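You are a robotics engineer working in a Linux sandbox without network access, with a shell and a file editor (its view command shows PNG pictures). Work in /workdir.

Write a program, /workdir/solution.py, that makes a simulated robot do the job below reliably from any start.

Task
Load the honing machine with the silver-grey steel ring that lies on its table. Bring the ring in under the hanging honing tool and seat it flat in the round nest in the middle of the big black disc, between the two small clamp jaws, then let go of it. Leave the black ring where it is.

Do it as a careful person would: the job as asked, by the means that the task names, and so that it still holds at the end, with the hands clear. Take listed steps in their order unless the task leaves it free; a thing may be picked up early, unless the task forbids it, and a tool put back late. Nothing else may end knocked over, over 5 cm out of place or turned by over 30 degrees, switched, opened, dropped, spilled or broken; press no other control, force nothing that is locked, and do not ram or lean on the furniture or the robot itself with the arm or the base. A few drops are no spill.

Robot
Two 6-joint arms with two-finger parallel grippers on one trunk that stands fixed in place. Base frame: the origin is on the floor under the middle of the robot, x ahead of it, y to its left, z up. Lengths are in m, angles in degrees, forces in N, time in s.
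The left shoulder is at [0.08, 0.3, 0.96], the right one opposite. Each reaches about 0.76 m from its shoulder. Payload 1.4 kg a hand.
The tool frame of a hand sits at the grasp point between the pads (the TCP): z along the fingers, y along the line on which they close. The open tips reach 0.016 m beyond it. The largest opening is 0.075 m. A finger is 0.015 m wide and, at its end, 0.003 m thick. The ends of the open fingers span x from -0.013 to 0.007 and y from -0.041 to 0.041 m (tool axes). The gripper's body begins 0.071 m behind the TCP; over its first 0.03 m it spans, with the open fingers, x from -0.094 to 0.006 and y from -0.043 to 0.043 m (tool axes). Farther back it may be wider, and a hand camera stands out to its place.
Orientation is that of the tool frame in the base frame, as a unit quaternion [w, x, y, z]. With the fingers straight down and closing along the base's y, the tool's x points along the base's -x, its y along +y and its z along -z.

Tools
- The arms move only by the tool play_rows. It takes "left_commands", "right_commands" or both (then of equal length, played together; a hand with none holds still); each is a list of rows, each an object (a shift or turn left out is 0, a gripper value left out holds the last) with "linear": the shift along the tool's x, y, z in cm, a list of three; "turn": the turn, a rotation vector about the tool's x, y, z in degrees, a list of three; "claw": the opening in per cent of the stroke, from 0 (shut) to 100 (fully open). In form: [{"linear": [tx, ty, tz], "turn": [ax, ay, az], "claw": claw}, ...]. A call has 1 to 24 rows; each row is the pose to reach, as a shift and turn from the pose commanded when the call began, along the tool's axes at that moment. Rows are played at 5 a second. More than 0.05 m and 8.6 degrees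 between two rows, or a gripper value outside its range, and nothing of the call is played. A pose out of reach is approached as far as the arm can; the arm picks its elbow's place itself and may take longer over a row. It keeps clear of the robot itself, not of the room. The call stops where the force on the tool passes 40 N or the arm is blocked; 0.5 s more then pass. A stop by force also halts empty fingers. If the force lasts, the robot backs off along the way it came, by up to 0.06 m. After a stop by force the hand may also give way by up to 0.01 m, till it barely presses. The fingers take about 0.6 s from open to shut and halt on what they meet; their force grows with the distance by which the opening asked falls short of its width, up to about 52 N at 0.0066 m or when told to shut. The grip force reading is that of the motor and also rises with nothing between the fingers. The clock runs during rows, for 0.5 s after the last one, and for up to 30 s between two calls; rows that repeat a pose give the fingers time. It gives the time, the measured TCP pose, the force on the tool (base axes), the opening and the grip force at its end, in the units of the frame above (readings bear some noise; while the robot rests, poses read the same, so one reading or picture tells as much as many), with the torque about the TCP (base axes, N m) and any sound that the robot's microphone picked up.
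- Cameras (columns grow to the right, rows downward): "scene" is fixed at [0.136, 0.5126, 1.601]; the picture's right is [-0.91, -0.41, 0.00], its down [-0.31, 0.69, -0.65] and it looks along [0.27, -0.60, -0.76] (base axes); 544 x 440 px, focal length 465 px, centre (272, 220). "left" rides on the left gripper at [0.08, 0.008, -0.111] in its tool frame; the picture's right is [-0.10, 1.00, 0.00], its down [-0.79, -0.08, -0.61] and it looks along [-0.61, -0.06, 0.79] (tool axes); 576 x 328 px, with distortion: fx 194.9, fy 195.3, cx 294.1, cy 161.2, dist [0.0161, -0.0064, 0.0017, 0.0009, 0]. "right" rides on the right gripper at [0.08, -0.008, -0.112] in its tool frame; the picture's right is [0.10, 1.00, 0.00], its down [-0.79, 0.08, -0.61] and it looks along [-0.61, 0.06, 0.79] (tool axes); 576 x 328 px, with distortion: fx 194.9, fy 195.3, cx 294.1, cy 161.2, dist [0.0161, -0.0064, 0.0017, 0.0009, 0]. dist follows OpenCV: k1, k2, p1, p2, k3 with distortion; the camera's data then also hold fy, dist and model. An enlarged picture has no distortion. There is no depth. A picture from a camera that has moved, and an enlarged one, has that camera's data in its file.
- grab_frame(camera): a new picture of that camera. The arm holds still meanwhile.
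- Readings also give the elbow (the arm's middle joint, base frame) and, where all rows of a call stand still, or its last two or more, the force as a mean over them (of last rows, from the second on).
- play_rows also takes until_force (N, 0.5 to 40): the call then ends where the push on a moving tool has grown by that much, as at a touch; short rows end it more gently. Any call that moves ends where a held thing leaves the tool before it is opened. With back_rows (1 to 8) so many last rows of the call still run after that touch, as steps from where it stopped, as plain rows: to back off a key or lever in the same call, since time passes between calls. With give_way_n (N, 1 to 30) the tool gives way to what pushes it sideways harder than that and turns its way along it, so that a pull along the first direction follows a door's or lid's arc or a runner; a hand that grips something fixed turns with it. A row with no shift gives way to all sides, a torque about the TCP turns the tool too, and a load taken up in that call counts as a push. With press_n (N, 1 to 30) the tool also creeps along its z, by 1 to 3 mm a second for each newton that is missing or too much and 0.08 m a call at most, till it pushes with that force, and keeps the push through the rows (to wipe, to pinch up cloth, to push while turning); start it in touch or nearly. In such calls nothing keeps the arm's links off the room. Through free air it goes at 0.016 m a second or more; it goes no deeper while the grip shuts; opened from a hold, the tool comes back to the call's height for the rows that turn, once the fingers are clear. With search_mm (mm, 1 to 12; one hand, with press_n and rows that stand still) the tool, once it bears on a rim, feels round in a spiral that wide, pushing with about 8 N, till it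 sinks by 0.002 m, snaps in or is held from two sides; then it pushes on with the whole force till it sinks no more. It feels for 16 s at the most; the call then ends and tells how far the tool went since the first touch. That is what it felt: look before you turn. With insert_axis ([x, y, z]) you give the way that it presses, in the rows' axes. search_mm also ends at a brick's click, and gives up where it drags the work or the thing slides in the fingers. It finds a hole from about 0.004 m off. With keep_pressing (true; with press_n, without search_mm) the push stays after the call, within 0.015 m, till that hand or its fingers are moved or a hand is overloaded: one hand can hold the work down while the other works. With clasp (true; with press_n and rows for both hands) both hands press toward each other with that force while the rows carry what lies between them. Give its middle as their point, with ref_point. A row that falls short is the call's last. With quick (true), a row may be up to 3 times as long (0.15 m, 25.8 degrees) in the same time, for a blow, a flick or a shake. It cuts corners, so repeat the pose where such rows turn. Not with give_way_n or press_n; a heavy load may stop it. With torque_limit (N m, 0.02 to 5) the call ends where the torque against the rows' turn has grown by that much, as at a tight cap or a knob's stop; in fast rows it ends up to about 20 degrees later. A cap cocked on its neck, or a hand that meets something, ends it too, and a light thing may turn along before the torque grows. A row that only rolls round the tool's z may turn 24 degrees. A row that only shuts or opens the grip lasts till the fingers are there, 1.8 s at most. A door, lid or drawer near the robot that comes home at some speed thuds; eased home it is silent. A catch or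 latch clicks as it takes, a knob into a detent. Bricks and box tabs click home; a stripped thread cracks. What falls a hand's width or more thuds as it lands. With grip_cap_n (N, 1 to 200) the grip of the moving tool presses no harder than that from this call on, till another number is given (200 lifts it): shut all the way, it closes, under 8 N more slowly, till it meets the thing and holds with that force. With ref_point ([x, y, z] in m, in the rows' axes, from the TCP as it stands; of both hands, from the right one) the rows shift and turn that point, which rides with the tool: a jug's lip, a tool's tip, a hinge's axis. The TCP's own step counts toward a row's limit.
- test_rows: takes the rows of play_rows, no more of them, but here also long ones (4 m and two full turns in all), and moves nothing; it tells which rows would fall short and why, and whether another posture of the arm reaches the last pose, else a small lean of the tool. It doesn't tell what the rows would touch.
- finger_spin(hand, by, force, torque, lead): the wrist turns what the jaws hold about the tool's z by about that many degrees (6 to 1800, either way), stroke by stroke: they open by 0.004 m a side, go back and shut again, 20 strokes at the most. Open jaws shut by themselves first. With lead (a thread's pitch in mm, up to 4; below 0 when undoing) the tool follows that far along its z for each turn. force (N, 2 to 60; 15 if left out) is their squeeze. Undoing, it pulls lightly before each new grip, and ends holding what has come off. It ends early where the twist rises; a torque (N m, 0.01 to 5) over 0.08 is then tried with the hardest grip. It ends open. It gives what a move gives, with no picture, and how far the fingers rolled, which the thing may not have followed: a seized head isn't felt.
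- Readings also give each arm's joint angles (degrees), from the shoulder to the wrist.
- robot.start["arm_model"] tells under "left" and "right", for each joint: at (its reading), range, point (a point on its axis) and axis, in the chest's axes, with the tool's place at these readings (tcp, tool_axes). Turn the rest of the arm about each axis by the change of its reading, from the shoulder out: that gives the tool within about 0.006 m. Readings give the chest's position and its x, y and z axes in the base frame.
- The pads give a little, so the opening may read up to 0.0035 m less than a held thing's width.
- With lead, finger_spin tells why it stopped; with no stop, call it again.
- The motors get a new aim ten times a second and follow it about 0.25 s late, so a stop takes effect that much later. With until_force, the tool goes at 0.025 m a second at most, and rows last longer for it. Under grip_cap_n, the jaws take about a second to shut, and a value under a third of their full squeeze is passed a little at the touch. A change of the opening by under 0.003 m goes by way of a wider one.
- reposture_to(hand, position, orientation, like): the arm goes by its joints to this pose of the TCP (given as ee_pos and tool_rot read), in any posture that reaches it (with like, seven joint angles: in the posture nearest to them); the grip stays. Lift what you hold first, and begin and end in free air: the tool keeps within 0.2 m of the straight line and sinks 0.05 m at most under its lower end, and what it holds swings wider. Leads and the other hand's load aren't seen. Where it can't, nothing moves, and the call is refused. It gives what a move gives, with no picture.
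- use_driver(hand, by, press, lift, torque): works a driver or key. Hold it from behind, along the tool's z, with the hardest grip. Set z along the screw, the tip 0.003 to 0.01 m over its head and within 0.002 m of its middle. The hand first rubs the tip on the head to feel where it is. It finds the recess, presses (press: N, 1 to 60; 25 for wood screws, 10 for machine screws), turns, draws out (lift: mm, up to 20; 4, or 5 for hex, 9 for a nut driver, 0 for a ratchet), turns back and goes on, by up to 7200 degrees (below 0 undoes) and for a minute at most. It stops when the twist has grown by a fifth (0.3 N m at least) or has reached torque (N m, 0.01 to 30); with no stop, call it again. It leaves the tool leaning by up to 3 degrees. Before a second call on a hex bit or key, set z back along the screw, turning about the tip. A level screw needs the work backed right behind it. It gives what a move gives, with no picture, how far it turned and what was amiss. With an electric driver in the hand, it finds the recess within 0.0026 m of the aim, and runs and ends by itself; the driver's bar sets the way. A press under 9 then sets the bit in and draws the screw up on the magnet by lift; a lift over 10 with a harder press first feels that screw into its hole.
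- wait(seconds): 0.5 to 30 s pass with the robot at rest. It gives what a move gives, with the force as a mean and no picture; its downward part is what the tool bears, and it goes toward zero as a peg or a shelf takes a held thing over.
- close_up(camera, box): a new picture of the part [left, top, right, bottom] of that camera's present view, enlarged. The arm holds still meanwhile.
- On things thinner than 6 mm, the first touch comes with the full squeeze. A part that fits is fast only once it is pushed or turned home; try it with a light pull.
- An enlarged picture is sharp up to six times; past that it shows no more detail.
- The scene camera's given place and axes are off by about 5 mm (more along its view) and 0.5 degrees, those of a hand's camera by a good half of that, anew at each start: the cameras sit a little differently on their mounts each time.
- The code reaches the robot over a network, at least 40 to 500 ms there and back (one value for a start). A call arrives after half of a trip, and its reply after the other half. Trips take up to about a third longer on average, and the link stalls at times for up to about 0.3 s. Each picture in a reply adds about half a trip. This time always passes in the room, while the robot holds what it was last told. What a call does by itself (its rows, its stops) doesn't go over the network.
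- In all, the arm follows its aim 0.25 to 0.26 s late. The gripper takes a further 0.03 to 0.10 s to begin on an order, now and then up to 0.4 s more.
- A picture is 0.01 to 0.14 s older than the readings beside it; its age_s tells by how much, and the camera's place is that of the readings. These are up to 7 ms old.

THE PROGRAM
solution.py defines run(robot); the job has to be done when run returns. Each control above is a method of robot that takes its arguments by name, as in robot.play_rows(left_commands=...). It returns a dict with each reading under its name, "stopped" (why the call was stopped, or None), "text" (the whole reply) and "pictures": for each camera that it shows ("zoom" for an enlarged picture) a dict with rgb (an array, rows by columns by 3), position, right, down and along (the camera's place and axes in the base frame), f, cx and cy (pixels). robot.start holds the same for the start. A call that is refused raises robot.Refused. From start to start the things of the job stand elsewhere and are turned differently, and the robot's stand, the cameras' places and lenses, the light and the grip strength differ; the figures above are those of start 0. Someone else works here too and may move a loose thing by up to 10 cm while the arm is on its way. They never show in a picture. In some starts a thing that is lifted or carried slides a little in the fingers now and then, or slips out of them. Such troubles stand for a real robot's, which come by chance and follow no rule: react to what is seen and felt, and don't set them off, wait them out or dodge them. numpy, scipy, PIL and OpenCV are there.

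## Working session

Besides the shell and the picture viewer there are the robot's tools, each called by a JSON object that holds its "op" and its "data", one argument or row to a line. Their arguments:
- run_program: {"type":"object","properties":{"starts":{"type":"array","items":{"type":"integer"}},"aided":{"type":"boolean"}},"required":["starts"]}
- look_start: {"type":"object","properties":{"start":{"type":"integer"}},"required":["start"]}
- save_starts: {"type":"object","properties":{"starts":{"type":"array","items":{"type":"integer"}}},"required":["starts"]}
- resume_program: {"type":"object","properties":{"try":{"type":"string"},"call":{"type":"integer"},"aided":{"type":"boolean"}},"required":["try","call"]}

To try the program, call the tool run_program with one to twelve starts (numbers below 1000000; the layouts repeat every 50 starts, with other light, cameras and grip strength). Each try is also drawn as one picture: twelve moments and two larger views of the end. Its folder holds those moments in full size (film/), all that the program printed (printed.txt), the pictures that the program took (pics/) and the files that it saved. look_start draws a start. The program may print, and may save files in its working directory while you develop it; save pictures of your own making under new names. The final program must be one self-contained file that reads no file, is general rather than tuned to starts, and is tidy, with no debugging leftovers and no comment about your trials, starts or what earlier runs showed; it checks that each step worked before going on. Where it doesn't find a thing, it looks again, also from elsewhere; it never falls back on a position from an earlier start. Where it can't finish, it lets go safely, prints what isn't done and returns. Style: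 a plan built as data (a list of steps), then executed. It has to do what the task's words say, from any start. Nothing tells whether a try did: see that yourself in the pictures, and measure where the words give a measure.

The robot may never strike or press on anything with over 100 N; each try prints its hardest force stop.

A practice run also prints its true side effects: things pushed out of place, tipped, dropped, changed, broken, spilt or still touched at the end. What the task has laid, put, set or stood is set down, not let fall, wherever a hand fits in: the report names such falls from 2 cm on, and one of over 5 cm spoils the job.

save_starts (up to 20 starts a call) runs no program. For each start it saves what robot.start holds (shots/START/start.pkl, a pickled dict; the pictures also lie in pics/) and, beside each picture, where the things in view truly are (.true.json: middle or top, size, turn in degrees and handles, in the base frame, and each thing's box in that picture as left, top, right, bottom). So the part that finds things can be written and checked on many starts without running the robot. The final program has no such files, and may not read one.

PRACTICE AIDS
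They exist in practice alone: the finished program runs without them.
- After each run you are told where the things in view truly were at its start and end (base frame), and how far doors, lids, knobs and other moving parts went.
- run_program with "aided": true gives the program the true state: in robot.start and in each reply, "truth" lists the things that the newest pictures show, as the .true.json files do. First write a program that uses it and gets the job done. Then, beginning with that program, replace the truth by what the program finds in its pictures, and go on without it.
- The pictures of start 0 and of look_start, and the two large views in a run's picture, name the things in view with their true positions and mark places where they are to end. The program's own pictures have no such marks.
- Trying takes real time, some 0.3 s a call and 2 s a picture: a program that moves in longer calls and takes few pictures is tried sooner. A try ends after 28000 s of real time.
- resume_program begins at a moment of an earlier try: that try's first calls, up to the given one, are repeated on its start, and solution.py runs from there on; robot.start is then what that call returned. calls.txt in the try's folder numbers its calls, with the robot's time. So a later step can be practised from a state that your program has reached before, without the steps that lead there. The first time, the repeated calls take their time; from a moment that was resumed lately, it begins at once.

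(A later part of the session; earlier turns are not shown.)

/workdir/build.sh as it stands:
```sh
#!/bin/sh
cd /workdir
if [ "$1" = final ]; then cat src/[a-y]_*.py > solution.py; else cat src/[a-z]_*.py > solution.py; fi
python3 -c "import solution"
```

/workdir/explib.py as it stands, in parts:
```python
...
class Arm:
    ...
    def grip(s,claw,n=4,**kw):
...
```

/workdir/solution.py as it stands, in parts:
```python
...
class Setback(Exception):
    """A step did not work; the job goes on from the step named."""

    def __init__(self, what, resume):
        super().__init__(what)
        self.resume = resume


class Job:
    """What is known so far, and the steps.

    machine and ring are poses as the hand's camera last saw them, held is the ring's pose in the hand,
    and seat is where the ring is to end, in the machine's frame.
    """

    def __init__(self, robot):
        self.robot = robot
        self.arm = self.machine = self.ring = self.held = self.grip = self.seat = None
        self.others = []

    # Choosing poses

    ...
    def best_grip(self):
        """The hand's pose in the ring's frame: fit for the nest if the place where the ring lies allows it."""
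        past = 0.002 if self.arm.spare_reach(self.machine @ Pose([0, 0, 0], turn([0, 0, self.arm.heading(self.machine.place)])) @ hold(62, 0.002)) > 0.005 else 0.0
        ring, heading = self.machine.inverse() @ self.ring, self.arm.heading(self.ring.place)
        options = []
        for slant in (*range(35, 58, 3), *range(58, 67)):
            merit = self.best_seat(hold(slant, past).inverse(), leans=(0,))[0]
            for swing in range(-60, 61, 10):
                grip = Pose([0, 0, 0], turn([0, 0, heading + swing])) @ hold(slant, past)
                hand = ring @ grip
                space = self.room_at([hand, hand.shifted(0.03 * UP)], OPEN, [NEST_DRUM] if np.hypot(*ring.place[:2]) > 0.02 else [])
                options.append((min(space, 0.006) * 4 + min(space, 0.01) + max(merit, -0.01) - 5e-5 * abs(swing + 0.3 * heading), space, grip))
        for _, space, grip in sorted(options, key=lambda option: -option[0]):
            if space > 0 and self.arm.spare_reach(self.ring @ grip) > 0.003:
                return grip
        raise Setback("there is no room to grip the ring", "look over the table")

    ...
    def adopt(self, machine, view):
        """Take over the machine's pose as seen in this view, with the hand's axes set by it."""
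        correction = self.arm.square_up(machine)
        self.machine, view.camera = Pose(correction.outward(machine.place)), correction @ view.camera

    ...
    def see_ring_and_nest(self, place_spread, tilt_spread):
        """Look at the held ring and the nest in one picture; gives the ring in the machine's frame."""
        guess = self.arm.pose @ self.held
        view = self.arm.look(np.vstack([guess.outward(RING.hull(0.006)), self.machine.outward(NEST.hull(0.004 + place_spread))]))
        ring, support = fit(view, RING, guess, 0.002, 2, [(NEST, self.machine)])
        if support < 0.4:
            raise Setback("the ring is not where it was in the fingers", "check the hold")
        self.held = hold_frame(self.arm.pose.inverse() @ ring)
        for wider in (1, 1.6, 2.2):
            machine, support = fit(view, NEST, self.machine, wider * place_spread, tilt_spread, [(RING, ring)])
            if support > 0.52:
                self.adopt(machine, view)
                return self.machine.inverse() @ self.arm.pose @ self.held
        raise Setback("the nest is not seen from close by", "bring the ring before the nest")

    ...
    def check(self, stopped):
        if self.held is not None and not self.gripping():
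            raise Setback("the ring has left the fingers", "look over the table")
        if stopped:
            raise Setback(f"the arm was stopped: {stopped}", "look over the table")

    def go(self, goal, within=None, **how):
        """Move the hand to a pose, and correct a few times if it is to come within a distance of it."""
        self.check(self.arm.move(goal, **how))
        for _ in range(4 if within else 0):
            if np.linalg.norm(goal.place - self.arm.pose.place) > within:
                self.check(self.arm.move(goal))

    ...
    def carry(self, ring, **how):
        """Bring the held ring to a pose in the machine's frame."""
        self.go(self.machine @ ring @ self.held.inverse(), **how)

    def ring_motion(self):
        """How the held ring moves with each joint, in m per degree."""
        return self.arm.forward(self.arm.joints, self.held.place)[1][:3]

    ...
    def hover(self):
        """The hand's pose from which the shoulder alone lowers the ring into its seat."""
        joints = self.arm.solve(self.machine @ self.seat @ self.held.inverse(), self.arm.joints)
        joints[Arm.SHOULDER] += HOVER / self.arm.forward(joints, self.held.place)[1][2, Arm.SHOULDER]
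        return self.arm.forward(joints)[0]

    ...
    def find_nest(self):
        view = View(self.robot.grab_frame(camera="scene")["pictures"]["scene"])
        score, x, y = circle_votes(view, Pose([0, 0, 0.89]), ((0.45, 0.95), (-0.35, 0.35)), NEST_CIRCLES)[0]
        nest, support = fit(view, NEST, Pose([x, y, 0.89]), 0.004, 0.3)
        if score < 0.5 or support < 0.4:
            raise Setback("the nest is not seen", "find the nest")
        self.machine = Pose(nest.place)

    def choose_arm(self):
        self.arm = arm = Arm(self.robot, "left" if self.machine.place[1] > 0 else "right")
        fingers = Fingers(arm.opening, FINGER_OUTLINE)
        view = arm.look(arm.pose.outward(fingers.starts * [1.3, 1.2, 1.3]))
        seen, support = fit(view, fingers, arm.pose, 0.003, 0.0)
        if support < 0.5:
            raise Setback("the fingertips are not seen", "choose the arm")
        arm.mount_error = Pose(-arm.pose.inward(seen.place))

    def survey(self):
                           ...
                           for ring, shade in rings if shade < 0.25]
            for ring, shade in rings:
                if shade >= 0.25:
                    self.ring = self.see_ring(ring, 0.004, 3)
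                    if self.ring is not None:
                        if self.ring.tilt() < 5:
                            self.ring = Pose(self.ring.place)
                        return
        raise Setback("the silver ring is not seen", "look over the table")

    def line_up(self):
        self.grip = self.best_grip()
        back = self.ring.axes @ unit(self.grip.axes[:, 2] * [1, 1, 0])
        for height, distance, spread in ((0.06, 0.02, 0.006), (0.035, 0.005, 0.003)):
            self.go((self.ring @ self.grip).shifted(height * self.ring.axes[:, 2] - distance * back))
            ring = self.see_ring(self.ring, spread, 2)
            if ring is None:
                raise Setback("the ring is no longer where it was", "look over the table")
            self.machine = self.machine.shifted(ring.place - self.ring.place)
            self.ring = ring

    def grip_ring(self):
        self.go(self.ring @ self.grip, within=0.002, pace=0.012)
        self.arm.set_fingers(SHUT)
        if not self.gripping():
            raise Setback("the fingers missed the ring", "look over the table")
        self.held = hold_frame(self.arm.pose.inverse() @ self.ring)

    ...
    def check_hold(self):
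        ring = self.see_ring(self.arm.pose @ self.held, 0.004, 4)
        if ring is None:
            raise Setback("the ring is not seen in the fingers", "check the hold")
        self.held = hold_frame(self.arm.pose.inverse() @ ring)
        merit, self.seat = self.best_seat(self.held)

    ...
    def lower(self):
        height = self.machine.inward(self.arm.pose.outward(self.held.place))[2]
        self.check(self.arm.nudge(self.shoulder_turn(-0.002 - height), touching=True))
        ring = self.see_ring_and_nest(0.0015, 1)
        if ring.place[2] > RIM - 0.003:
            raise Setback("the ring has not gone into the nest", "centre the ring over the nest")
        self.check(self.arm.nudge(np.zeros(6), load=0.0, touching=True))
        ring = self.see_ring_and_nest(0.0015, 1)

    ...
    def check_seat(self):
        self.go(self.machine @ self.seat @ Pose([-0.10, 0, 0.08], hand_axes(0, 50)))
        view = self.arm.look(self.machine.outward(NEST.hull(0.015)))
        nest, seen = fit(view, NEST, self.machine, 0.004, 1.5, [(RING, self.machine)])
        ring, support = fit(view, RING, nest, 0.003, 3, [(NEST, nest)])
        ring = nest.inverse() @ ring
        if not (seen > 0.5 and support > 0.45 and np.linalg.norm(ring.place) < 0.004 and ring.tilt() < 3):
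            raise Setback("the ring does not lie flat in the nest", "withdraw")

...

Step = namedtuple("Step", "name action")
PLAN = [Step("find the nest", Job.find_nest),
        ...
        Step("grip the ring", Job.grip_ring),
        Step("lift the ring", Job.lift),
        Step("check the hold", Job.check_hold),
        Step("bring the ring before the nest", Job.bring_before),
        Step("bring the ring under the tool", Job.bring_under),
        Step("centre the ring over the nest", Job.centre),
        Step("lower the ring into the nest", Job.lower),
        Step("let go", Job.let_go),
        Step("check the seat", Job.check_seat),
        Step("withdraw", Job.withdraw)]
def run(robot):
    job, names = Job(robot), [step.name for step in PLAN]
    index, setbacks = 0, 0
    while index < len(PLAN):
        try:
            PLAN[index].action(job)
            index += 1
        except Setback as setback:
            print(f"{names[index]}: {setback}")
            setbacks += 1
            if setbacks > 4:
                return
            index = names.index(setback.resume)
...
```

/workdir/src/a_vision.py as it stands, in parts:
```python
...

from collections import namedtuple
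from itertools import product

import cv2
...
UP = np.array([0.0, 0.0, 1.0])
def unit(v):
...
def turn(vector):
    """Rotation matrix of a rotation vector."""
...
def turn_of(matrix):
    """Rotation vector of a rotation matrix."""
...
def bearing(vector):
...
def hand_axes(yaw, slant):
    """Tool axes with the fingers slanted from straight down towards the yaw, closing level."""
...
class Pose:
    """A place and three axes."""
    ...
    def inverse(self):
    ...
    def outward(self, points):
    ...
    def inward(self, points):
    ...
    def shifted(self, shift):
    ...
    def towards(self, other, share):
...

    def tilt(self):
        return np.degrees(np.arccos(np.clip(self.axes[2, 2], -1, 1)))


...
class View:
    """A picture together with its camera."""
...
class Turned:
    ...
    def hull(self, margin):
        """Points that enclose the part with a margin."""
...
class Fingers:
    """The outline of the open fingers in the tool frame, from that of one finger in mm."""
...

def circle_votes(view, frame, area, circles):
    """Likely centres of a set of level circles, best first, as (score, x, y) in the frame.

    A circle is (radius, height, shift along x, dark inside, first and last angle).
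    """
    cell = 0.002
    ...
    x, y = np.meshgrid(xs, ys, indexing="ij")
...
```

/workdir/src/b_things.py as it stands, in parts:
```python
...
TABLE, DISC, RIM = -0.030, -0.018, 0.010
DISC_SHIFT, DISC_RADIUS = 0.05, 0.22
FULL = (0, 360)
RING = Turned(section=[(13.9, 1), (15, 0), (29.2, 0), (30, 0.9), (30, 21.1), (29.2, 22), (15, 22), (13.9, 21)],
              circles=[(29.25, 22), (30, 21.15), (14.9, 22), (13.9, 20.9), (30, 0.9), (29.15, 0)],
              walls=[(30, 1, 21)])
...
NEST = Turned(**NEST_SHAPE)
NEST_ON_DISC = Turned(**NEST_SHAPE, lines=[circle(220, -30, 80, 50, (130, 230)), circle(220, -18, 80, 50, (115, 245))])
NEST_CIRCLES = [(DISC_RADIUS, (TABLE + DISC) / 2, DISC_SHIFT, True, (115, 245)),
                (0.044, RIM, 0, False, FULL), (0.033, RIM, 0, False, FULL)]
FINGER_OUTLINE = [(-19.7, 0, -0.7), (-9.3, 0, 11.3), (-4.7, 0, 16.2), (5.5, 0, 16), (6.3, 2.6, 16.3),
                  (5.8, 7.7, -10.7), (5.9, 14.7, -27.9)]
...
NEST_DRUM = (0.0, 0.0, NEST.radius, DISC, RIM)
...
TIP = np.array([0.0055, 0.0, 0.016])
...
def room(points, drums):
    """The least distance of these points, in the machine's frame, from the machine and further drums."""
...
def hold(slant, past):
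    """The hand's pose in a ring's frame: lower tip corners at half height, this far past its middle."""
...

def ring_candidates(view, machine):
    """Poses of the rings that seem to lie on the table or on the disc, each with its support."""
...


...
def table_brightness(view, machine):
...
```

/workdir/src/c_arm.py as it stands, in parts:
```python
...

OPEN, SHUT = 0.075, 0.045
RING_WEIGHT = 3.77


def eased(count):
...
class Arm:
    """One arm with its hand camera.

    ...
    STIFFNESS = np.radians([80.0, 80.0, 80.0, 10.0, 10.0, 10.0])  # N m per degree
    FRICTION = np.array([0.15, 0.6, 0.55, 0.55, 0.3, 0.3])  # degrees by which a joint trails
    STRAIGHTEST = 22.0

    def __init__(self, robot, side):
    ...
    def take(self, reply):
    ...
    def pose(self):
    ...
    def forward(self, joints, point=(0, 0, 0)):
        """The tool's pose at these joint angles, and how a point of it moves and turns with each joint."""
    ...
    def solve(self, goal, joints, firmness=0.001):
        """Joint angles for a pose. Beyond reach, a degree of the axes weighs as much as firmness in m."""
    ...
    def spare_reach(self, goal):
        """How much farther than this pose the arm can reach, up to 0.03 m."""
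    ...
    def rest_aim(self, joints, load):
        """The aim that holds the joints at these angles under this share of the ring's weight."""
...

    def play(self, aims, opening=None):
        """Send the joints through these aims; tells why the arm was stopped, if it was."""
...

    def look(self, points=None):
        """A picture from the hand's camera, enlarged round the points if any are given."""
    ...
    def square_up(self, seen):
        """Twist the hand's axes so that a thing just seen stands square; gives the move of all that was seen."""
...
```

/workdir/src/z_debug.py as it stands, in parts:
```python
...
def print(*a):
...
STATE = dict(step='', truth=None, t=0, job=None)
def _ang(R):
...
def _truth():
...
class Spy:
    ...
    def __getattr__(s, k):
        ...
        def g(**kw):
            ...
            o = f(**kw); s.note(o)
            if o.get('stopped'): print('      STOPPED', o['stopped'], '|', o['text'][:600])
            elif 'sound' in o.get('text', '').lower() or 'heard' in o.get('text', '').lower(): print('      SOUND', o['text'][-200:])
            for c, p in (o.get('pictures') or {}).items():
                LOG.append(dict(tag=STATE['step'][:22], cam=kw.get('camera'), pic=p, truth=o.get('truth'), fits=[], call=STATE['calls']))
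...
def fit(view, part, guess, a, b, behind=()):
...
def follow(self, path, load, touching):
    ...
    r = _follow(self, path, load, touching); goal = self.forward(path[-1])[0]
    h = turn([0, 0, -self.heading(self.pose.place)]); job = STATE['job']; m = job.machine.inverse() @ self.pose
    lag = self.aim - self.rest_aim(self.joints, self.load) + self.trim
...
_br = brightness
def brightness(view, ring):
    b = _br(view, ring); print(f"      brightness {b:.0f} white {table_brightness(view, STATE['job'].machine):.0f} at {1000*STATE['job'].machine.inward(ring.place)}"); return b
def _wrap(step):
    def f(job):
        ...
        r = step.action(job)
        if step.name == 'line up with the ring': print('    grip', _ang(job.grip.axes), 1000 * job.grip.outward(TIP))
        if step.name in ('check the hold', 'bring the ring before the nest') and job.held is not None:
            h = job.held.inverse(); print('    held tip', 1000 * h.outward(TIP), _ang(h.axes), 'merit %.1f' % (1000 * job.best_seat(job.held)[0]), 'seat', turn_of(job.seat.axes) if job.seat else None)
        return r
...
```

```bash
cd /workdir && cp -r src src_v1 && python3 - <<'EOF'
import re
def sub(path, pairs):
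    s=open(path).read()
    for a,b in pairs:
        assert s.count(a)==1,(path,a,s.count(a))
        s=s.replace(a,b)
    open(path,'w').write(s)

sub('src/a_vision.py',[
("from collections import namedtuple\nfrom itertools import product\n","from collections import Counter, namedtuple\nfrom itertools import product\n"),
("def circle_votes(view,", '''def best_fit(view, part, tries, behind=()):
    """The best fit from these (guess, place spread, turn spread); the first clear one ends the search."""
    best = None, -1.0
    for guess, place_spread, turn_spread in tries:
        best = max(best, fit(view, part, guess, place_spread, turn_spread, behind), key=lambda found: found[1])
        if best[1] > 0.63:
            break
    return best


def circle_votes(view,'''),
('''    def tilt(self):''','''    def steps_to(self, other, shift, swing):
        """How many steps of at most this shift and swing lead to the other pose."""
        return max(np.linalg.norm(other.place - self.place) / shift,
                   np.linalg.norm(turn_of(other.axes @ self.axes.T)) / swing)

    def tilt(self):'''),
])

s=open('src/b_things.py').read()
i=s.index('def ring_candidates'); j=s.index('def brightness')
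s=s[:i]+'''def pinched(ring, across):
    """A ring's pose once fingers that close along across have squared it; that is then its y."""
    up = unit(ring.axes[:, 2] - across * (across @ ring.axes[:, 2]))
    return Pose(ring.place + (ring.axes[:, 2] - up) * RING.top / 2, np.c_[np.cross(across, up), across, up])


def leaning(step_x, step_radius, low, high, side, gap):
    """A ring that stands on the level low and leans across a gap on the edge of a round step."""
    tilt = np.degrees(np.arctan2(high - low, gap))
    foot = Pose([step_x, 0, low], turn([0, 0, side])) @ Pose([step_radius + gap, 0, 0], turn([0, tilt, 0]))
    return foot @ Pose([-RING.radius, 0, 0])


# Where a ring may come to rest other than flat on the table or the disc; each group fits into one picture.
ODD_PLACES = [[Pose([0, 0, 0.002])]
              + [Pose([x, y, RIM]) for x in (0.0, -0.018, -0.036, 0.018) for y in (0.0, -0.018, 0.018)]
              + [leaning(0, 0.044, DISC, RIM, side, gap) for side in range(120, 241, 15) for gap in (0.03, 0.046)],
              [leaning(DISC_SHIFT, DISC_RADIUS, TABLE, DISC, side, 0.044) for side in range(144, 217, 3)]]


def lying_rings(view, machine):
    """Poses of the rings that seem to lie flat on the table or on the disc, the clearest first."""
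    found = []
    for floor, area in ((TABLE, ((-0.25, 0.0), (-0.28, 0.28))), (DISC, ((-0.18, -0.01), (-0.2, 0.2)))):
        circles = [(0.0143, floor + RING.top, 0, True, FULL), (0.0297, floor + RING.top, 0, False, FULL),
                   (RING.radius, floor, 0, False, FULL)]
        spots = [(x, y) for score, x, y in circle_votes(view, machine, area, circles)
                 if score > 0.3 and np.hypot(x, y) > 0.06
                 and (np.hypot(x - DISC_SHIFT, y) < DISC_RADIUS) == (floor == DISC)]
        found += [fit(view, RING, machine @ Pose([x, y, floor]), 0.003, 2) for x, y in spots[:3]]
    return [ring for ring, support in sorted(found, key=lambda f: -f[1]) if support > 0.45]


'''+s[j:]
open('src/b_things.py','w').write(s)

sub('src/c_arm.py',[
("OPEN, SHUT = 0.075, 0.045\nRING_WEIGHT = 3.77\n","OPEN, LOOSE, SHUT = 0.075, 0.068, 0.045  # openings of the fingers\nRING_WEIGHT = 3.77  # N\n"),
("""    FRICTION = np.array([0.15, 0.6, 0.55, 0.55, 0.3, 0.3])  # degrees by which a joint trails
    STRAIGHTEST = 22.0
""","""    STRAIGHTEST = 26.0  # the elbow's angle; straighter than this, the arm follows badly
    BEND = np.array([0.0, -0.5, 1.0, -0.5, 0.0, 0.0])  # bends the elbow and hardly moves the hand
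"""),
])
s=open('src/c_arm.py').read()
i=s.index('    def play(self'); j=s.index('    def look(self')
s=s[:i]+'''    def friction(self, joints):
        """The angles by which the joints trail their aims; the shoulder's grows as the arm stretches."""
        return np.array([0.22, 1.2 - joints[self.ELBOW] / 230, 0.45, 0.55, 0.35, 0.33])

    def play(self, aims, opening=None):
        """Send the joints through these aims; tells why the arm was stopped, if it was."""
        claw = {} if opening is None else {"claw": 100 * opening / OPEN}
        spaced = []
        for a, b in zip([self.aim, *aims], aims):
            spaced += list(np.linspace(a, b, 2 + int(self.forward(a)[0].steps_to(self.forward(b)[0], 0.045, 7.5)))[1:])
        for first in range(0, len(spaced), 24):
            batch = spaced[first:first + 24]
            origin, *poses = (self.forward(aim)[0] @ self.twist.inverse() for aim in [self.aim, *batch])
            rows = [{"linear": (100 * origin.inward(pose.place)).tolist(),
                     "turn": turn_of(origin.axes.T @ pose.axes).tolist(), **claw} for pose in poses]
            reply = self.robot.play_rows(**{f"{self.side}_commands": rows})
            self.take(reply)
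            self.aim = self.joints if reply["stopped"] else batch[-1]
            if reply["stopped"]:
                return reply["stopped"]
        return None

    def follow(self, path, load, touching):
        """Take the joints along a path while the load changes evenly, and learn from what they miss."""
        previous, aims, friction = self.joints, [], self.friction(path[-1])
        lead = (self.aim - self.rest_aim(previous, self.load)).clip(-friction, friction)
        for joints, share in zip(path, eased(len(path))):
            lead = (np.where(joints == previous, 0.7, 1.0) * lead + 4 * (joints - previous)).clip(-friction, friction)
            aim = self.rest_aim(joints, self.load + share * (load - self.load)) + lead
            aims.append(aim + self.BEND * max(0.0, self.STRAIGHTEST - 2 - aim[self.ELBOW]))
            previous = joints
        self.load = load
        stopped = self.play(aims + aims[-1:] * 2)
        if not stopped and not touching:
            self.trim = (self.trim + 0.4 * (previous - self.joints)).clip(-0.6 * friction, 0.6 * friction)
        return stopped

    def move(self, goal, pace=0.025, load=None, touching=False):
        """Go straight to a pose, at up to pace per row, ending with this share of the ring's weight."""
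        start, load = self.pose, self.load if load is None else load
        path = [self.joints]
        for share in eased(2 + int(1.6 * start.steps_to(goal, pace, 6))):
            path.append(self.solve(start.towards(goal, share), path[-1]))
        return self.follow(path[1:], load, touching)

    def nudge(self, change=0.0, load=None, touching=False):
        """Turn some joints a little while the others rest, so that their friction cannot jolt the hand."""
        path = [self.joints + share * change for share in eased(4 + int(2 * np.abs(change).max()))]
        return self.follow(path, self.load if load is None else load, touching)

    def set_fingers(self, opening):
        return self.play([self.aim] * 4, opening)

    def rest(self):
        self.take(self.robot.wait(seconds=0.5))

'''+s[j:]
open('src/c_arm.py','w').write(s)
EOF
cat > src/d_job.py <<'EOF'
# ----------------------------------------------------------------------------------------- the job

NEST_HEIGHT, NEST_AREA = 0.89, ((0.45, 0.95), (-0.35, 0.35))  # where to search, in the base frame
LOOKOUTS = [(-0.28, 0.0, 0.10, 38), (-0.26, -0.12, 0.14, 30), (-0.26, 0.12, 0.14, 30)]  # the hand's x, y, z, slant
APPROACH = [(0.070, 0.020, 0.006), (0.048, 0.005, 0.003)]  # over and behind the grip; how far off the ring may be
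BEFORE = np.array([-0.095, 0.0, 0.022])  # the carried ring's place before it goes under the tool
HOVER = 0.019  # its height while it is centred
SILVER = 0.25  # the least brightness of the silver ring, as a share of the table's
AFRESH = "free the hand"


class Setback(Exception):
    """A step did not work; the job goes on from the step named."""

    def __init__(self, what, resume=AFRESH):
        super().__init__(what)
        self.resume = resume


def tightness(margin):
    return np.exp(-margin / 0.003)


class Job:
    """What is known so far, and the steps.

    machine and ring are poses as the hand's camera last saw them, grip is the hand's pose to take the ring,
    held is the ring's pose in the hand, and seat is where the ring is to end, in the machine's frame.
    """

    def __init__(self, robot):
        self.robot = robot
        self.arms = {side: Arm(robot, side) for side in ("left", "right")}
        self.arm = self.machine = self.ring = self.grip = self.held = self.seat = None
        self.others, self.regrips = [], 0

    # Choosing poses

    def facing(self, place, share=1.0):
        """A level pose at a place of the machine, turned by this share of the arm's heading there."""
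        return Pose(place, turn([0, 0, share * self.arm.heading(self.machine.outward(place))]))

    def room_at(self, hands, opening, drums=()):
        points = self.arm.points(opening)
        return room(np.vstack([hand.outward(points) for hand in hands]), [*self.others, *drums])

    def best_seat(self, held, leans=range(-4, 5)):
        """The ring's pose in the nest that leaves the hand the most room and reach, and how awkward it is."""
        options = []
        for lean, share in product(leans, (1.0, 0.7, 0.4)):
            seat = self.facing([0, 0, 0], share) @ Pose(axes=turn([0, lean, 0]))
            hand = seat @ held.inverse()
            space = self.room_at([hand.shifted(z * UP) for z in (0.003, HOVER + 0.005)], LOOSE)
            reach = self.arm.spare_reach(self.machine @ hand)
            options.append((seat, tightness(space) + tightness(reach) + (lean / 4) ** 2))
        return min(options, key=lambda option: option[1])

    def best_grip(self):
        """The hand's pose to take the ring: one that also suits the nest, if the ring's place allows it."""
        reach = self.arm.spare_reach(self.machine @ self.facing([0, 0, 0]) @ hold(64, 0))
        past = np.clip(reach - 0.008, -0.0025, 0.002)
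        ring = self.machine.inverse() @ self.ring
        heading, options = self.arm.heading(self.ring.place), []
        for slant in (*range(20, 60, 4), *range(60, 67), 70, 74):
            awkward = min(self.best_seat(hold(slant, past).inverse(), leans=[0])[1], 4 + abs(slant - 63) / 50)
            for swing in range(-60, 61, 10):
                across = turn([0, 0, heading + swing])[:, 1]
                hand = pinched(ring, across) @ hold(slant, past)
                way = [approach(hand, over, behind) for over, behind, _ in APPROACH]
                space = self.room_at([hand, *way], OPEN, [NEST_DRUM])
                cost = awkward + tightness(space - 0.002) + (6 * across @ ring.axes[:, 2]) ** 2
                options.append((cost + ((swing + 0.3 * heading) / 80) ** 2, space, self.machine @ hand))
        for _, space, hand in sorted(options, key=lambda option: option[0]):
            if space > -0.004 and self.arm.spare_reach(hand) > -0.003:
                return hand
        raise Setback("there is no room to grip the ring")

    def choose_seat(self):
        self.seat, awkward = self.best_seat(self.held)
        barely_held = self.held.inward(TIP)[2] > RING.top - 0.002 and self.regrips < 2
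        if barely_held or awkward > 3 + self.regrips:
            self.regrips += 1
            raise Setback("the ring has to be gripped anew")

    # Looking

    def overviews(self):
        """Views of the whole machine, each with the heights at which its camera may take the nest to be."""
        yield View(self.robot.grab_frame(camera="scene")["pictures"]["scene"]), [NEST_HEIGHT]
        for arm in self.arms.values():
            place = arm.home_pose.place + 0.2 * UP
            arm.move(Pose(place, arm.pose.axes))
            arm.move(Pose(place, hand_axes(bearing(np.mean(NEST_AREA, axis=1) - place[:2]), 25)))
            yield arm.look(), NEST_HEIGHT + np.arange(-0.04, 0.041, 0.008)

    def adopt(self, machine, view):
        """Take over the machine's pose as seen in this view, with the hand's axes set by it."""
        correction = self.arm.square_up(machine)
        self.machine, view.camera = Pose(correction.outward(machine.place)), correction @ view.camera

    def see_nest(self, view, spread, ring):
        """Find the nest in a close view, partly hidden by the ring; tells whether it was found."""
        tries = [(self.machine, spread, 1 + 150 * spread)]
        tries += [(self.machine.shifted(rise * UP), 0.004 + spread, 2) for rise in (0, 0.012, -0.012)]
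        machine, support = best_fit(view, NEST, tries, [(RING, ring)])
        if support > 0.55:
            self.adopt(machine, view)
        return support > 0.55

    def see_hold(self, view):
        """Find the ring in the fingers, where it may have slid; tells whether it was found."""
        hand = self.arm.pose
        guess = hand @ self.held
        tries = [(guess, 0.002, 2), (guess, 0.005, 5), (guess.shifted(-0.007 * UP), 0.004, 8)]
        ring, support = best_fit(view, RING, tries, [(NEST, self.machine)])
        if support > 0.5:
            self.held = pinched(hand.inverse() @ ring, np.array([0.0, 1.0, 0.0]))
        return support > 0.5

    def see_ring_and_nest(self, spread):
        """Look at the held ring and the nest in one picture; gives the ring in the machine's frame."""
        for margin in (0.005 + spread, 0.03):
            ring = self.arm.pose @ self.held
            view = self.arm.look(np.vstack([ring.outward(RING.hull(0.008)), self.machine.outward(NEST.hull(margin))]))
            if self.see_hold(view) and self.see_nest(view, spread, self.arm.pose @ self.held):
                return self.held_ring()
            self.arm.rest()
        raise Setback("the ring and the nest are not both seen", "lift the ring")

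    def see_silver_ring(self, view):
        """Search a view of the table for the silver ring, and then look closer; gives its pose or None."""
        least = SILVER * table_brightness(view, self.machine)
        rings = lying_rings(view, self.machine)
        dark = [self.machine.inward(ring.place) for ring in rings if brightness(view, ring) < least]
        self.others = [(x, y, RING.radius, TABLE, z + RING.top) for x, y, z in dark]
        groups = [[ring] for ring in rings if brightness(view, ring) >= least]
        groups += [[self.machine @ place for place in places] for places in ODD_PLACES]
        best, best_support = None, 0.5
        for guesses in groups:
            close = self.arm.look(np.vstack([guess.outward(RING.hull(0.013)) for guess in guesses]))
            ring, support = best_fit(close, RING, [(guess, 0.005, 6) for guess in guesses], [(NEST, self.machine)])
            if support > best_support and brightness(close, ring) >= least:
                best, best_support = ring, support
            if best_support > 0.57:
                break
        return best

    # Moving

    def gripping(self):
        return abs(self.arm.opening - 2 * RING.radius) < 0.004

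    def check(self, stopped):
        if self.held is not None and not self.gripping():
            self.held, self.arm.load = None, 0.0
            raise Setback("the ring has left the fingers")
        if stopped:
            raise Setback(f"the arm was stopped ({stopped})")

    def go(self, goal, within=np.inf, **how):
        """Move the hand to a pose, and correct a few times if it is to come within a distance of it."""
        self.check(self.arm.move(goal, **how))
        for _ in range(3):
            if np.linalg.norm(goal.place - self.arm.pose.place) > within:
                self.check(self.arm.move(goal))

    def held_ring(self):
        """The held ring's pose in the machine's frame."""
        return self.machine.inverse() @ self.arm.pose @ self.held

    def carry(self, ring, **how):
        """Bring the held ring to a pose in the machine's frame."""
        self.go(self.machine @ ring @ self.held.inverse(), **how)

    def ring_motion(self, joints):
        """How the held ring moves with each joint, in m per degree."""
        return self.arm.forward(joints, self.held.place)[1][:3]

    def shoulder_turn(self, joints, rise):
        """The turn of the shoulder alone that raises the held ring by so much."""
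        return np.eye(6)[Arm.SHOULDER] * rise / self.ring_motion(joints)[2, Arm.SHOULDER]

    def hover(self):
        """The hand's pose from which the shoulder alone lowers the ring into its seat."""
        joints = self.arm.solve(self.machine @ self.seat @ self.held.inverse(), self.arm.joints)
        return self.arm.forward(joints + self.shoulder_turn(joints, HOVER))[0]

    def put_down(self):
        """Set the held ring on a free spot at the front of the table."""
        def freedom(y):
            return min([0.13] + [np.hypot(x + 0.212, other - y) for x, other, *_ in self.others]) - 0.1 * abs(y)

        self.lift()
        if self.held_ring().place[0] > BEFORE[0] + 0.01:
            self.carry(Pose(BEFORE, self.held_ring().axes))
        spot = self.facing([-0.212, max(np.linspace(-0.1, 0.1, 11), key=freedom), TABLE], 0.7)
        self.carry(spot.shifted(0.04 * UP), pace=0.02)
        self.carry(spot, pace=0.008, touching=True)
        self.check(self.arm.nudge(load=0.0, touching=True))

    def back_away(self):
        hand = self.arm.pose
        rise = 0.085 - self.machine.inward(hand.place)[2]
        if rise > 0.01:
            self.go(hand.shifted(rise * UP - 0.07 * hand.axes[:, 2] * [1, 1, 0]), pace=0.015)

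    # Steps

    def find_nest(self):
        for view, heights in self.overviews():
            score, x, y, z = max((*circle_votes(view, Pose([0, 0, z]), NEST_AREA, NEST_CIRCLES)[0], z) for z in heights)
            nest, support = fit(view, NEST, Pose([x, y, z]), 0.004, 0.3)
            if score > 0.45 and support > 0.4:
                self.machine = Pose(nest.place)
                return
        raise Setback("the nest is not seen", "find the nest")

    def choose_arm(self):
        """Take the nearer arm, and find out from its fingertips how its camera sits."""
        self.arm = arm = self.arms["left" if self.machine.place[1] > 0 else "right"]
        fingers = Fingers(arm.opening, FINGER_OUTLINE)
        seen, support = fit(arm.look(arm.pose.outward(fingers.starts * [1.3, 1.2, 1.3])), fingers, arm.pose, 0.003, 0)
        if support > 0.5:
            arm.mount_error = Pose(-arm.pose.inward(seen.place))

    def free_hand(self):
        if self.held is not None:
            self.put_down()
            self.held = None
        if self.arm.opening < OPEN - 0.004:
            self.arm.set_fingers(OPEN)
        self.back_away()

    def survey(self):
        aside = 0.03 if self.arm.side == "left" else -0.04
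        for x, y, z, slant in LOOKOUTS:
            place = self.machine.outward([x, y + aside, z])
            self.go(Pose(place, hand_axes(bearing(self.machine.place - place), slant)), pace=0.035)
            view = self.arm.look()
            tries = [(self.machine.shifted(rise * UP), 0.016, 3) for rise in (0.005, -0.01, -0.025, 0.02)]
            machine, support = best_fit(view, NEST_ON_DISC, tries)
            if support < 0.52:
                continue
            self.adopt(machine, view)
            ring = self.see_silver_ring(view)
            if ring is None:
                continue
            self.ring = Pose(ring.place) if ring.tilt() < 6 else ring
            if np.linalg.norm(self.machine.inward(ring.place)) < RIM:
                raise Setback("the ring lies in the nest already", "check the seat")
            return
        raise Setback("the silver ring is not seen")

    def line_up(self):
        self.grip = self.best_grip()
        for over, behind, spread in APPROACH:
            self.go(approach(self.grip, over, behind))
            view = self.arm.look(self.ring.outward(RING.hull(2 * spread + 0.005)))
            tries = [(self.ring, spread, 2), (self.ring, 2 * spread, 4)]
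            ring, support = best_fit(view, RING, tries, [(NEST, self.machine)])
            if support < 0.48:
                raise Setback("the ring is no longer where it was")
            self.machine = self.machine.shifted(ring.place - self.ring.place)
            across = turn([0, 0, bearing(self.grip.axes[:, 1])])[:, 0]
            self.grip = pinched(ring, across) @ pinched(self.ring, across).inverse() @ self.grip
            self.ring = ring

    def grip_ring(self):
        self.go(self.grip, within=0.002, pace=0.012)
        self.arm.set_fingers(SHUT)
        if not self.gripping():
            raise Setback("the fingers missed the ring")
        self.held = pinched(self.arm.pose.inverse() @ self.ring, np.array([0.0, 1.0, 0.0]))

    def lift(self):
        if self.arm.load < 0.9:
            self.check(self.arm.nudge(load=0.9, touching=True))
        ring = self.held_ring()
        self.carry(ring.shifted(min(0.04, 0.02 - ring.place[2]) * UP), load=1.0, pace=0.015, within=0.006)

    def check_hold(self):
        for margin in (0.013, 0.03):
            if self.see_hold(self.arm.look((self.arm.pose @ self.held).outward(RING.hull(margin)))):
                return self.choose_seat()
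            self.arm.rest()
        raise Setback("the ring is not seen in the fingers")

    def bring_before(self):
        self.carry(self.facing(BEFORE, 0.3), pace=0.02)
        self.see_ring_and_nest(0.007)
        self.choose_seat()

    def bring_under(self):
        ring = self.held_ring()
        if not HOVER - 0.004 < ring.place[2] < HOVER + 0.009:
            self.carry(Pose(BEFORE + [0.01, 0, 0], ring.axes), within=0.005)
        self.go(self.hover(), pace=0.012)

    def centre(self):
        """Steer with the wrist until lowering by the shoulder will land the ring in the nest."""
        for attempt in range(10):
            ring, joints = self.see_ring_and_nest(0.0015 if attempt else 0.003), self.arm.joints
            motion = self.ring_motion(joints)
            miss = (ring.place + motion @ self.shoulder_turn(joints, RIM - ring.place[2]))[:2]
            if ring.place[2] < RIM - 0.003 or np.linalg.norm(miss) < 0.0009 + 0.0001 * attempt:
                return
            landing = motion[:2] - np.outer(motion[:2, Arm.SHOULDER], motion[2]) / motion[2, Arm.SHOULDER]
            change = np.zeros(6)
            change[Arm.WRIST] = np.linalg.solve(landing[:, Arm.WRIST], -miss)
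            change[np.abs(change) < 0.2] = 0
            height = ring.place[2] + motion[2] @ change
            if not RIM + 0.003 < height < HOVER + 0.008:
                change += self.shoulder_turn(joints, HOVER - height)
            after = self.arm.forward(joints + change)[0] @ self.held
            if Pose(axes=self.seat.axes.T @ after.axes).tilt() > 4.5:
                self.go(self.hover())
            else:
                self.check(self.arm.nudge(change))

    def lower(self):
        drop = self.held_ring().place[2] + 0.002
        self.check(self.arm.nudge(self.shoulder_turn(self.arm.joints, -drop), touching=True))
        if self.see_ring_and_nest(0.0015).place[2] > RIM - 0.003:
            raise Setback("the ring has not gone into the nest", "centre the ring over the nest")
        self.check(self.arm.nudge(load=0.0, touching=True))

    def let_go(self):
        self.held = None
        self.arm.set_fingers(LOOSE)
        if self.gripping():
            raise Setback("the fingers have not opened")
        self.back_away()

    def check_seat(self):
        self.go(self.machine @ self.facing([0, 0, 0], 0.7) @ Pose([-0.10, 0, 0.08], hand_axes(0, 50)))
        view = self.arm.look(self.machine.outward(NEST.hull(0.02)))
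        if not self.see_nest(view, 0.005, self.machine):
            raise Setback("the nest is not seen from close by")
        tries = [(self.machine, 0.003, 3), (self.machine.shifted(0.005 * UP), 0.005, 7)]
        self.ring, support = best_fit(view, RING, tries, [(NEST, self.machine)])
        if support < 0.52:
            raise Setback("the ring is not seen in the nest")
        ring = self.machine.inverse() @ self.ring
        if np.hypot(*ring.place[:2]) > 0.004 or ring.place[2] > 0.003 or ring.tilt() > 4:
            self.arm.set_fingers(OPEN)
            raise Setback("the ring does not lie flat in the nest", "line up with the ring")

    def withdraw(self):
        self.go(self.machine @ self.facing([0, 0, 0], 0.7) @ Pose([-0.25, 0, 0.12], hand_axes(0, 40)))


Step = namedtuple("Step", "name action")
PLAN = [Step("find the nest", Job.find_nest),
        Step("choose the arm", Job.choose_arm),
        Step("free the hand", Job.free_hand),
        Step("look over the table", Job.survey),
        Step("line up with the ring", Job.line_up),
        Step("grip the ring", Job.grip_ring),
        Step("lift the ring", Job.lift),
        Step("check the hold", Job.check_hold),
        Step("bring the ring before the nest", Job.bring_before),
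        Step("bring the ring under the tool", Job.bring_under),
        Step("centre the ring over the nest", Job.centre),
        Step("lower the ring into the nest", Job.lower),
        Step("let go", Job.let_go),
        Step("check the seat", Job.check_seat),
        Step("withdraw", Job.withdraw)]
MOST_SETBACKS = 6  # at one step; every third one starts afresh


def give_up(job, undone):
    """Leave the ring lying and the hand clear, and tell what is not done."""
    for _ in range(3 if job.arm else 0):
        try:
            job.free_hand()
            job.withdraw()
            break
        except (Setback, job.robot.Refused) as trouble:
            print(f"letting go: {trouble}")
    print("Not done: " + "; ".join(undone))


def run(robot):
    job, names, setbacks = Job(robot), [step.name for step in PLAN], Counter()
    index = 0
    while index < len(PLAN):
        try:
            PLAN[index].action(job)
            index += 1
        except (Setback, robot.Refused) as setback:
            print(f"{names[index]}: {setback}")
            setbacks[index] += 1
            if setbacks[index] >= MOST_SETBACKS:
                return give_up(job, names[index:])
            resume = getattr(setback, "resume", AFRESH) if setbacks[index] % 3 else AFRESH
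            index = names.index(resume) if job.arm else 0
    print("Done: the ring lies flat in the nest.")
EOF
python3 - <<'EOF'
s=open('/workdir/src/b_things.py').read()
s=s.replace('''def pinched(''','''def approach(hand, over, behind):
    """The hand's pose this far over and behind its grip."""
    return hand.shifted(over * UP - behind * unit(np.cross(hand.axes[:, 1], UP)))


def pinched(''')
open('/workdir/src/b_things.py','w').write(s)
s=open('/workdir/src/z_debug.py').read()
s=s.replace("""print('    grip', _ang(job.grip.axes), 1000 * job.grip.outward(TIP))""","""print('    grip', _ang(job.grip.axes), 1000 * job.machine.inward(job.grip.outward(TIP)), 'ring', 1000 * job.machine.inward(job.ring.place), np.degrees(job.ring.axes[:2, 2]), _truth())""")
s=s.replace("""'merit %.1f' % (1000 * job.best_seat(job.held)[0])""","""'cost %.2f' % job.best_seat(job.held)[1], 'reach %.1f' % (1000 * job.arm.spare_reach(job.machine @ job.seat @ h))""")
s=s.replace("""{1000*STATE['job'].machine.inward(ring.place)}""","""{1000*STATE['job'].machine.inward(ring.place)}""")
s=s.replace("job = STATE['job']; m = job.machine.inverse() @ self.pose","job = STATE['job']; m = (job.machine or Pose()).inverse() @ self.pose")
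s=s.replace("o['text'][:600]","o['text'][:o['text'].index('t: ')]")
open('/workdir/src/z_debug.py','w').write(s)
EOF
./build.sh && awk 'length>120{print FILENAME": "FNR}' src/[a-d]*.py
cat > summ.py <<'EOF'
import sys,glob,re,pickle,numpy as np
for d in sorted(glob.glob(f'runs/{sys.argv[1]}_start*'),key=lambda d:int(d.split('start')[1])):
    try: L=open(d+'/debug.txt').read().split('\n')
    except: print(d,'no debug'); continue
    step='';cen=0;tips=[];elb=[];msgs=[];held=''
    for l in L:
        l=re.sub(' +',' ',l)
        if l.startswith('=='): step=l[3:9]
        elif l.startswith(' #'):
            if step=='centre': cen+=1
            if step in('centre','lower '): elb.append(float(re.search(r'elb (\S+)',l).group(1)))
        elif l.startswith(' SEEN') or l.startswith(' held tip'):
            t=np.array(re.search(r'tip \[([^\]]*)\]',l).group(1).split(),float)
            if not tips or abs(t[2]-tips[-1][1])>2.5: tips.append((t[0],t[2],step))
            if l.startswith(' held'): held=l[l.index(']')+2:]
        elif l and not l.startswith(' '): msgs.append(l[:60])
    print(d.split('start')[1],'nudges',cen,'elb',(min(elb),max(elb)) if elb else '', 'tips',[(float(a),float(b),c) for a,b,c in tips],held,[m for m in msgs if not m.startswith('Done')])
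EOF
```

```text
(no output)
```

{"op": "run_program", "data": {
  "starts": [6,13,8,11,16,17,18,19],
  "aided": true
}}

```text
start 6: the program ran to its end; ended at 83 s after 47 calls; force stops 0; side effects: none; picture: runs/016_start6/film.png
truly, at the start (base frame, m): raw ring middle [0.52, -0.045, 0.871], turned -157.0 degrees; honing nest top [0.73, 0.02, 0.89], turned -90.0 degrees; master ring middle [0.526, 0.137, 0.871], turned -90.0 degrees; clamp jaw middle [0.73, 0.089, 0.909], slid to -0.0 (shut 0.0, open 0.022); clamp jaw middle [0.73, -0.049, 0.909], slid to -0.0 (shut 0.0, open 0.022)
truly, at the end (base frame, m): raw ring middle [0.729, 0.018, 0.901], turned -154.0 degrees; honing nest top [0.73, 0.02, 0.89], turned -90.0 degrees; master ring middle [0.526, 0.137, 0.871], turned -90.0 degrees; clamp jaw middle [0.73, 0.089, 0.909], slid to -0.0 (shut 0.0, open 0.022); clamp jaw middle [0.73, -0.049, 0.909], slid to -0.0 (shut 0.0, open 0.022); honing mandrel middle [0.73, 0.02, 1.196], turned to 0.0 degrees (shut 0.0, open 360.0)
truly, parts that move: clamp jaw slides from 0 (shut) to 22 (open) mm: -0 at the start, -0 to -0 on the way, -0 at the end; honing mandrel turns from 0 (shut) to 360 (open) degrees: 0 at the start, 0 to 0 on the way, 0 at the end
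check the hold: the ring has to be gripped anew
Done: the ring lies flat in the nest.

start 13: the program ran to its end; ended at 216 s after 125 calls; force stops 0; side effects: none; picture: runs/016_start13/film.png
truly, at the start (base frame, m): raw ring middle [0.515, -0.027, 0.871], turned 62.0 degrees; honing nest top [0.73, 0.02, 0.89], turned -90.0 degrees; master ring middle [0.533, 0.137, 0.871], turned -90.0 degrees; clamp jaw middle [0.73, 0.089, 0.909], slid to -0.0 (shut 0.0, open 0.022); clamp jaw middle [0.73, -0.049, 0.909], slid to -0.0 (shut 0.0, open 0.022)
truly, at the end (base frame, m): raw ring middle [0.732, 0.021, 0.901], turned 52.0 degrees; honing nest top [0.73, 0.02, 0.89], turned -90.0 degrees; master ring middle [0.533, 0.137, 0.871], turned -90.0 degrees; clamp jaw middle [0.73, 0.089, 0.909], slid to -0.0 (shut 0.0, open 0.022); clamp jaw middle [0.73, -0.049, 0.909], slid to -0.0 (shut 0.0, open 0.022); honing mandrel middle [0.73, 0.02, 1.196], turned to 0.0 degrees (shut 0.0, open 360.0)
truly, parts that move: clamp jaw slides from 0 (shut) to 22 (open) mm: -0 at the start, -0 to -0 on the way, -0 at the end; honing mandrel turns from 0 (shut) to 360 (open) degrees: 0 at the start, 0 to 0 on the way, 0 at the end
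check the hold: the ring has to be gripped anew
check the hold: the ring has to be gripped anew
check the hold: the ring has to be gripped anew
check the hold: the ring has to be gripped anew
check the hold: the ring has to be gripped anew
Done: the ring lies flat in the nest.

start 8: the program ran to its end; ended at 50 s after 29 calls; force stops 0; side effects: none; picture: runs/016_start8/film.png
truly, at the start (base frame, m): raw ring middle [0.467, -0.096, 0.871], turned -90.0 degrees; honing nest top [0.68, -0.03, 0.89], turned -90.0 degrees; master ring middle [0.51, 0.087, 0.871], turned -90.0 degrees; clamp jaw middle [0.68, -0.099, 0.909], slid to -0.0 (shut 0.0, open 0.022); clamp jaw middle [0.68, 0.039, 0.909], slid to -0.0 (shut 0.0, open 0.022)
truly, at the end (base frame, m): raw ring middle [0.68, -0.031, 0.901], turned -98.0 degrees; honing nest top [0.68, -0.03, 0.89], turned -90.0 degrees; master ring middle [0.51, 0.087, 0.871], turned -90.0 degrees; clamp jaw middle [0.68, -0.099, 0.909], slid to -0.0 (shut 0.0, open 0.022); clamp jaw middle [0.68, 0.039, 0.909], slid to -0.0 (shut 0.0, open 0.022); honing mandrel middle [0.68, -0.03, 1.196], turned to 0.0 degrees (shut 0.0, open 360.0)
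truly, parts that move: clamp jaw slides from 0 (shut) to 22 (open) mm: -0 at the start, -0 to -0 on the way, -0 at the end; honing mandrel turns from 0 (shut) to 360 (open) degrees: 0 at the start, 0 to 0 on the way, 0 at the end
Done: the ring lies flat in the nest.

start 11: the program ran to its end; ended at 202 s after 104 calls; force stops 0; side effects: none; picture: runs/016_start11/film.png
truly, at the start (base frame, m): raw ring middle [0.517, -0.044, 0.871], turned 15.0 degrees; honing nest top [0.73, 0.02, 0.89], turned -90.0 degrees; master ring middle [0.56, 0.177, 0.871], turned -90.0 degrees; clamp jaw middle [0.73, 0.089, 0.909], slid to -0.0 (shut 0.0, open 0.022); clamp jaw middle [0.73, -0.049, 0.909], slid to -0.0 (shut 0.0, open 0.022)
truly, at the end (base frame, m): raw ring middle [0.73, 0.019, 0.901], turned -25.0 degrees; honing nest top [0.73, 0.02, 0.89], turned -90.0 degrees; master ring middle [0.56, 0.177, 0.871], turned -90.0 degrees; clamp jaw middle [0.73, 0.089, 0.909], slid to -0.0 (shut 0.0, open 0.022); clamp jaw middle [0.73, -0.049, 0.909], slid to -0.0 (shut 0.0, open 0.022); honing mandrel middle [0.73, 0.02, 1.196], turned to 0.0 degrees (shut 0.0, open 360.0)
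truly, parts that move: clamp jaw slides from 0 (shut) to 22 (open) mm: -0 at the start, -0 to -0 on the way, -0 at the end; honing mandrel turns from 0 (shut) to 360 (open) degrees: 0 at the start, 0 to 0 on the way, 0 at the end
check the hold: the ring has to be gripped anew
check the hold: the ring has to be gripped anew
bring the ring under the tool: the ring has left the fingers
check the hold: the ring has to be gripped anew
Done: the ring lies flat in the nest.

start 16: the program ran to its end; ended at 94 s after 51 calls; force stops 0; side effects: none; picture: runs/016_start16/film.png
truly, at the start (base frame, m): raw ring middle [0.525, -0.048, 0.871], turned -160.0 degrees; honing nest top [0.73, 0.02, 0.89], turned -90.0 degrees; master ring middle [0.56, 0.165, 0.871], turned -90.0 degrees; clamp jaw middle [0.73, 0.089, 0.909], slid to -0.0 (shut 0.0, open 0.022); clamp jaw middle [0.73, -0.049, 0.909], slid to -0.0 (shut 0.0, open 0.022)
truly, at the end (base frame, m): raw ring middle [0.731, 0.02, 0.901], turned -150.0 degrees; honing nest top [0.73, 0.02, 0.89], turned -90.0 degrees; master ring middle [0.56, 0.165, 0.871], turned -90.0 degrees; clamp jaw middle [0.73, 0.089, 0.909], slid to -0.0 (shut 0.0, open 0.022); clamp jaw middle [0.73, -0.049, 0.909], slid to -0.0 (shut 0.0, open 0.022); honing mandrel middle [0.73, 0.02, 1.196], turned to 0.0 degrees (shut 0.0, open 360.0)
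truly, parts that move: clamp jaw slides from 0 (shut) to 22 (open) mm: -0 at the start, -0 to -0 on the way, -0 at the end; honing mandrel turns from 0 (shut) to 360 (open) degrees: 0 at the start, 0 to 0 on the way, 0 at the end
bring the ring before the nest: the ring has to be gripped anew
Done: the ring lies flat in the nest.

start 17: the program ran to its end; ended at 51 s after 29 calls; force stops 0; side effects: none; picture: runs/016_start17/film.png
truly, at the start (base frame, m): raw ring middle [0.474, -0.006, 0.871], turned -88.0 degrees; honing nest top [0.68, 0.07, 0.89], turned -90.0 degrees; master ring middle [0.478, 0.187, 0.871], turned -90.0 degrees; clamp jaw middle [0.68, 0.139, 0.909], slid to -0.0 (shut 0.0, open 0.022); clamp jaw middle [0.68, 0.001, 0.909], slid to -0.0 (shut 0.0, open 0.022)
truly, at the end (base frame, m): raw ring middle [0.68, 0.071, 0.901], turned -73.0 degrees; honing nest top [0.68, 0.07, 0.89], turned -90.0 degrees; master ring middle [0.478, 0.187, 0.871], turned -90.0 degrees; clamp jaw middle [0.68, 0.139, 0.909], slid to -0.0 (shut 0.0, open 0.022); clamp jaw middle [0.68, 0.001, 0.909], slid to -0.0 (shut 0.0, open 0.022); honing mandrel middle [0.68, 0.07, 1.196], turned to 0.0 degrees (shut 0.0, open 360.0)
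truly, parts that move: clamp jaw slides from 0 (shut) to 22 (open) mm: -0 at the start, -0 to -0 on the way, -0 at the end; honing mandrel turns from 0 (shut) to 360 (open) degrees: 0 at the start, 0 to 0 on the way, 0 at the end
Done: the ring lies flat in the nest.

start 18: the program ran to its end; ended at 60 s after 33 calls; force stops 0; side effects: none; picture: runs/016_start18/film.png
truly, at the start (base frame, m): raw ring middle [0.518, -0.056, 0.871], turned -101.0 degrees; honing nest top [0.73, 0.02, 0.89], turned -90.0 degrees; master ring middle [0.56, 0.174, 0.871], turned -90.0 degrees; clamp jaw middle [0.73, 0.089, 0.909], slid to -0.0 (shut 0.0, open 0.022); clamp jaw middle [0.73, -0.049, 0.909], slid to -0.0 (shut 0.0, open 0.022)
truly, at the end (base frame, m): raw ring middle [0.729, 0.021, 0.901], turned -91.0 degrees; honing nest top [0.73, 0.02, 0.89], turned -90.0 degrees; master ring middle [0.56, 0.174, 0.871], turned -90.0 degrees; clamp jaw middle [0.73, 0.089, 0.909], slid to -0.0 (shut 0.0, open 0.022); clamp jaw middle [0.73, -0.049, 0.909], slid to -0.0 (shut 0.0, open 0.022); honing mandrel middle [0.73, 0.02, 1.196], turned to 0.0 degrees (shut 0.0, open 360.0)
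truly, parts that move: clamp jaw slides from 0 (shut) to 22 (open) mm: -0 at the start, -0 to -0 on the way, -0 at the end; honing mandrel turns from 0 (shut) to 360 (open) degrees: 0 at the start, 0 to 0 on the way, 0 at the end
Done: the ring lies flat in the nest.

start 19: the program ran to its end; ended at 54 s after 31 calls; force stops 0; side effects: none; picture: runs/016_start19/film.png
truly, at the start (base frame, m): raw ring middle [0.486, -0.088, 0.871], turned 3.0 degrees; honing nest top [0.68, -0.03, 0.89], turned -90.0 degrees; master ring middle [0.494, 0.087, 0.871], turned -90.0 degrees; clamp jaw middle [0.68, -0.099, 0.909], slid to -0.0 (shut 0.0, open 0.022); clamp jaw middle [0.68, 0.039, 0.909], slid to -0.0 (shut 0.0, open 0.022)
truly, at the end (base frame, m): raw ring middle [0.68, -0.03, 0.901], turned -4.0 degrees; honing nest top [0.68, -0.03, 0.89], turned -90.0 degrees; master ring middle [0.494, 0.087, 0.871], turned -90.0 degrees; clamp jaw middle [0.68, -0.099, 0.909], slid to -0.0 (shut 0.0, open 0.022); clamp jaw middle [0.68, 0.039, 0.909], slid to -0.0 (shut 0.0, open 0.022); honing mandrel middle [0.68, -0.03, 1.196], turned to 0.0 degrees (shut 0.0, open 360.0)
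truly, parts that move: clamp jaw slides from 0 (shut) to 22 (open) mm: -0 at the start, -0 to -0 on the way, -0 at the end; honing mandrel turns from 0 (shut) to 360 (open) degrees: 0 at the start, 0 to 0 on the way, 0 at the end
Done: the ring lies flat in the nest.
```

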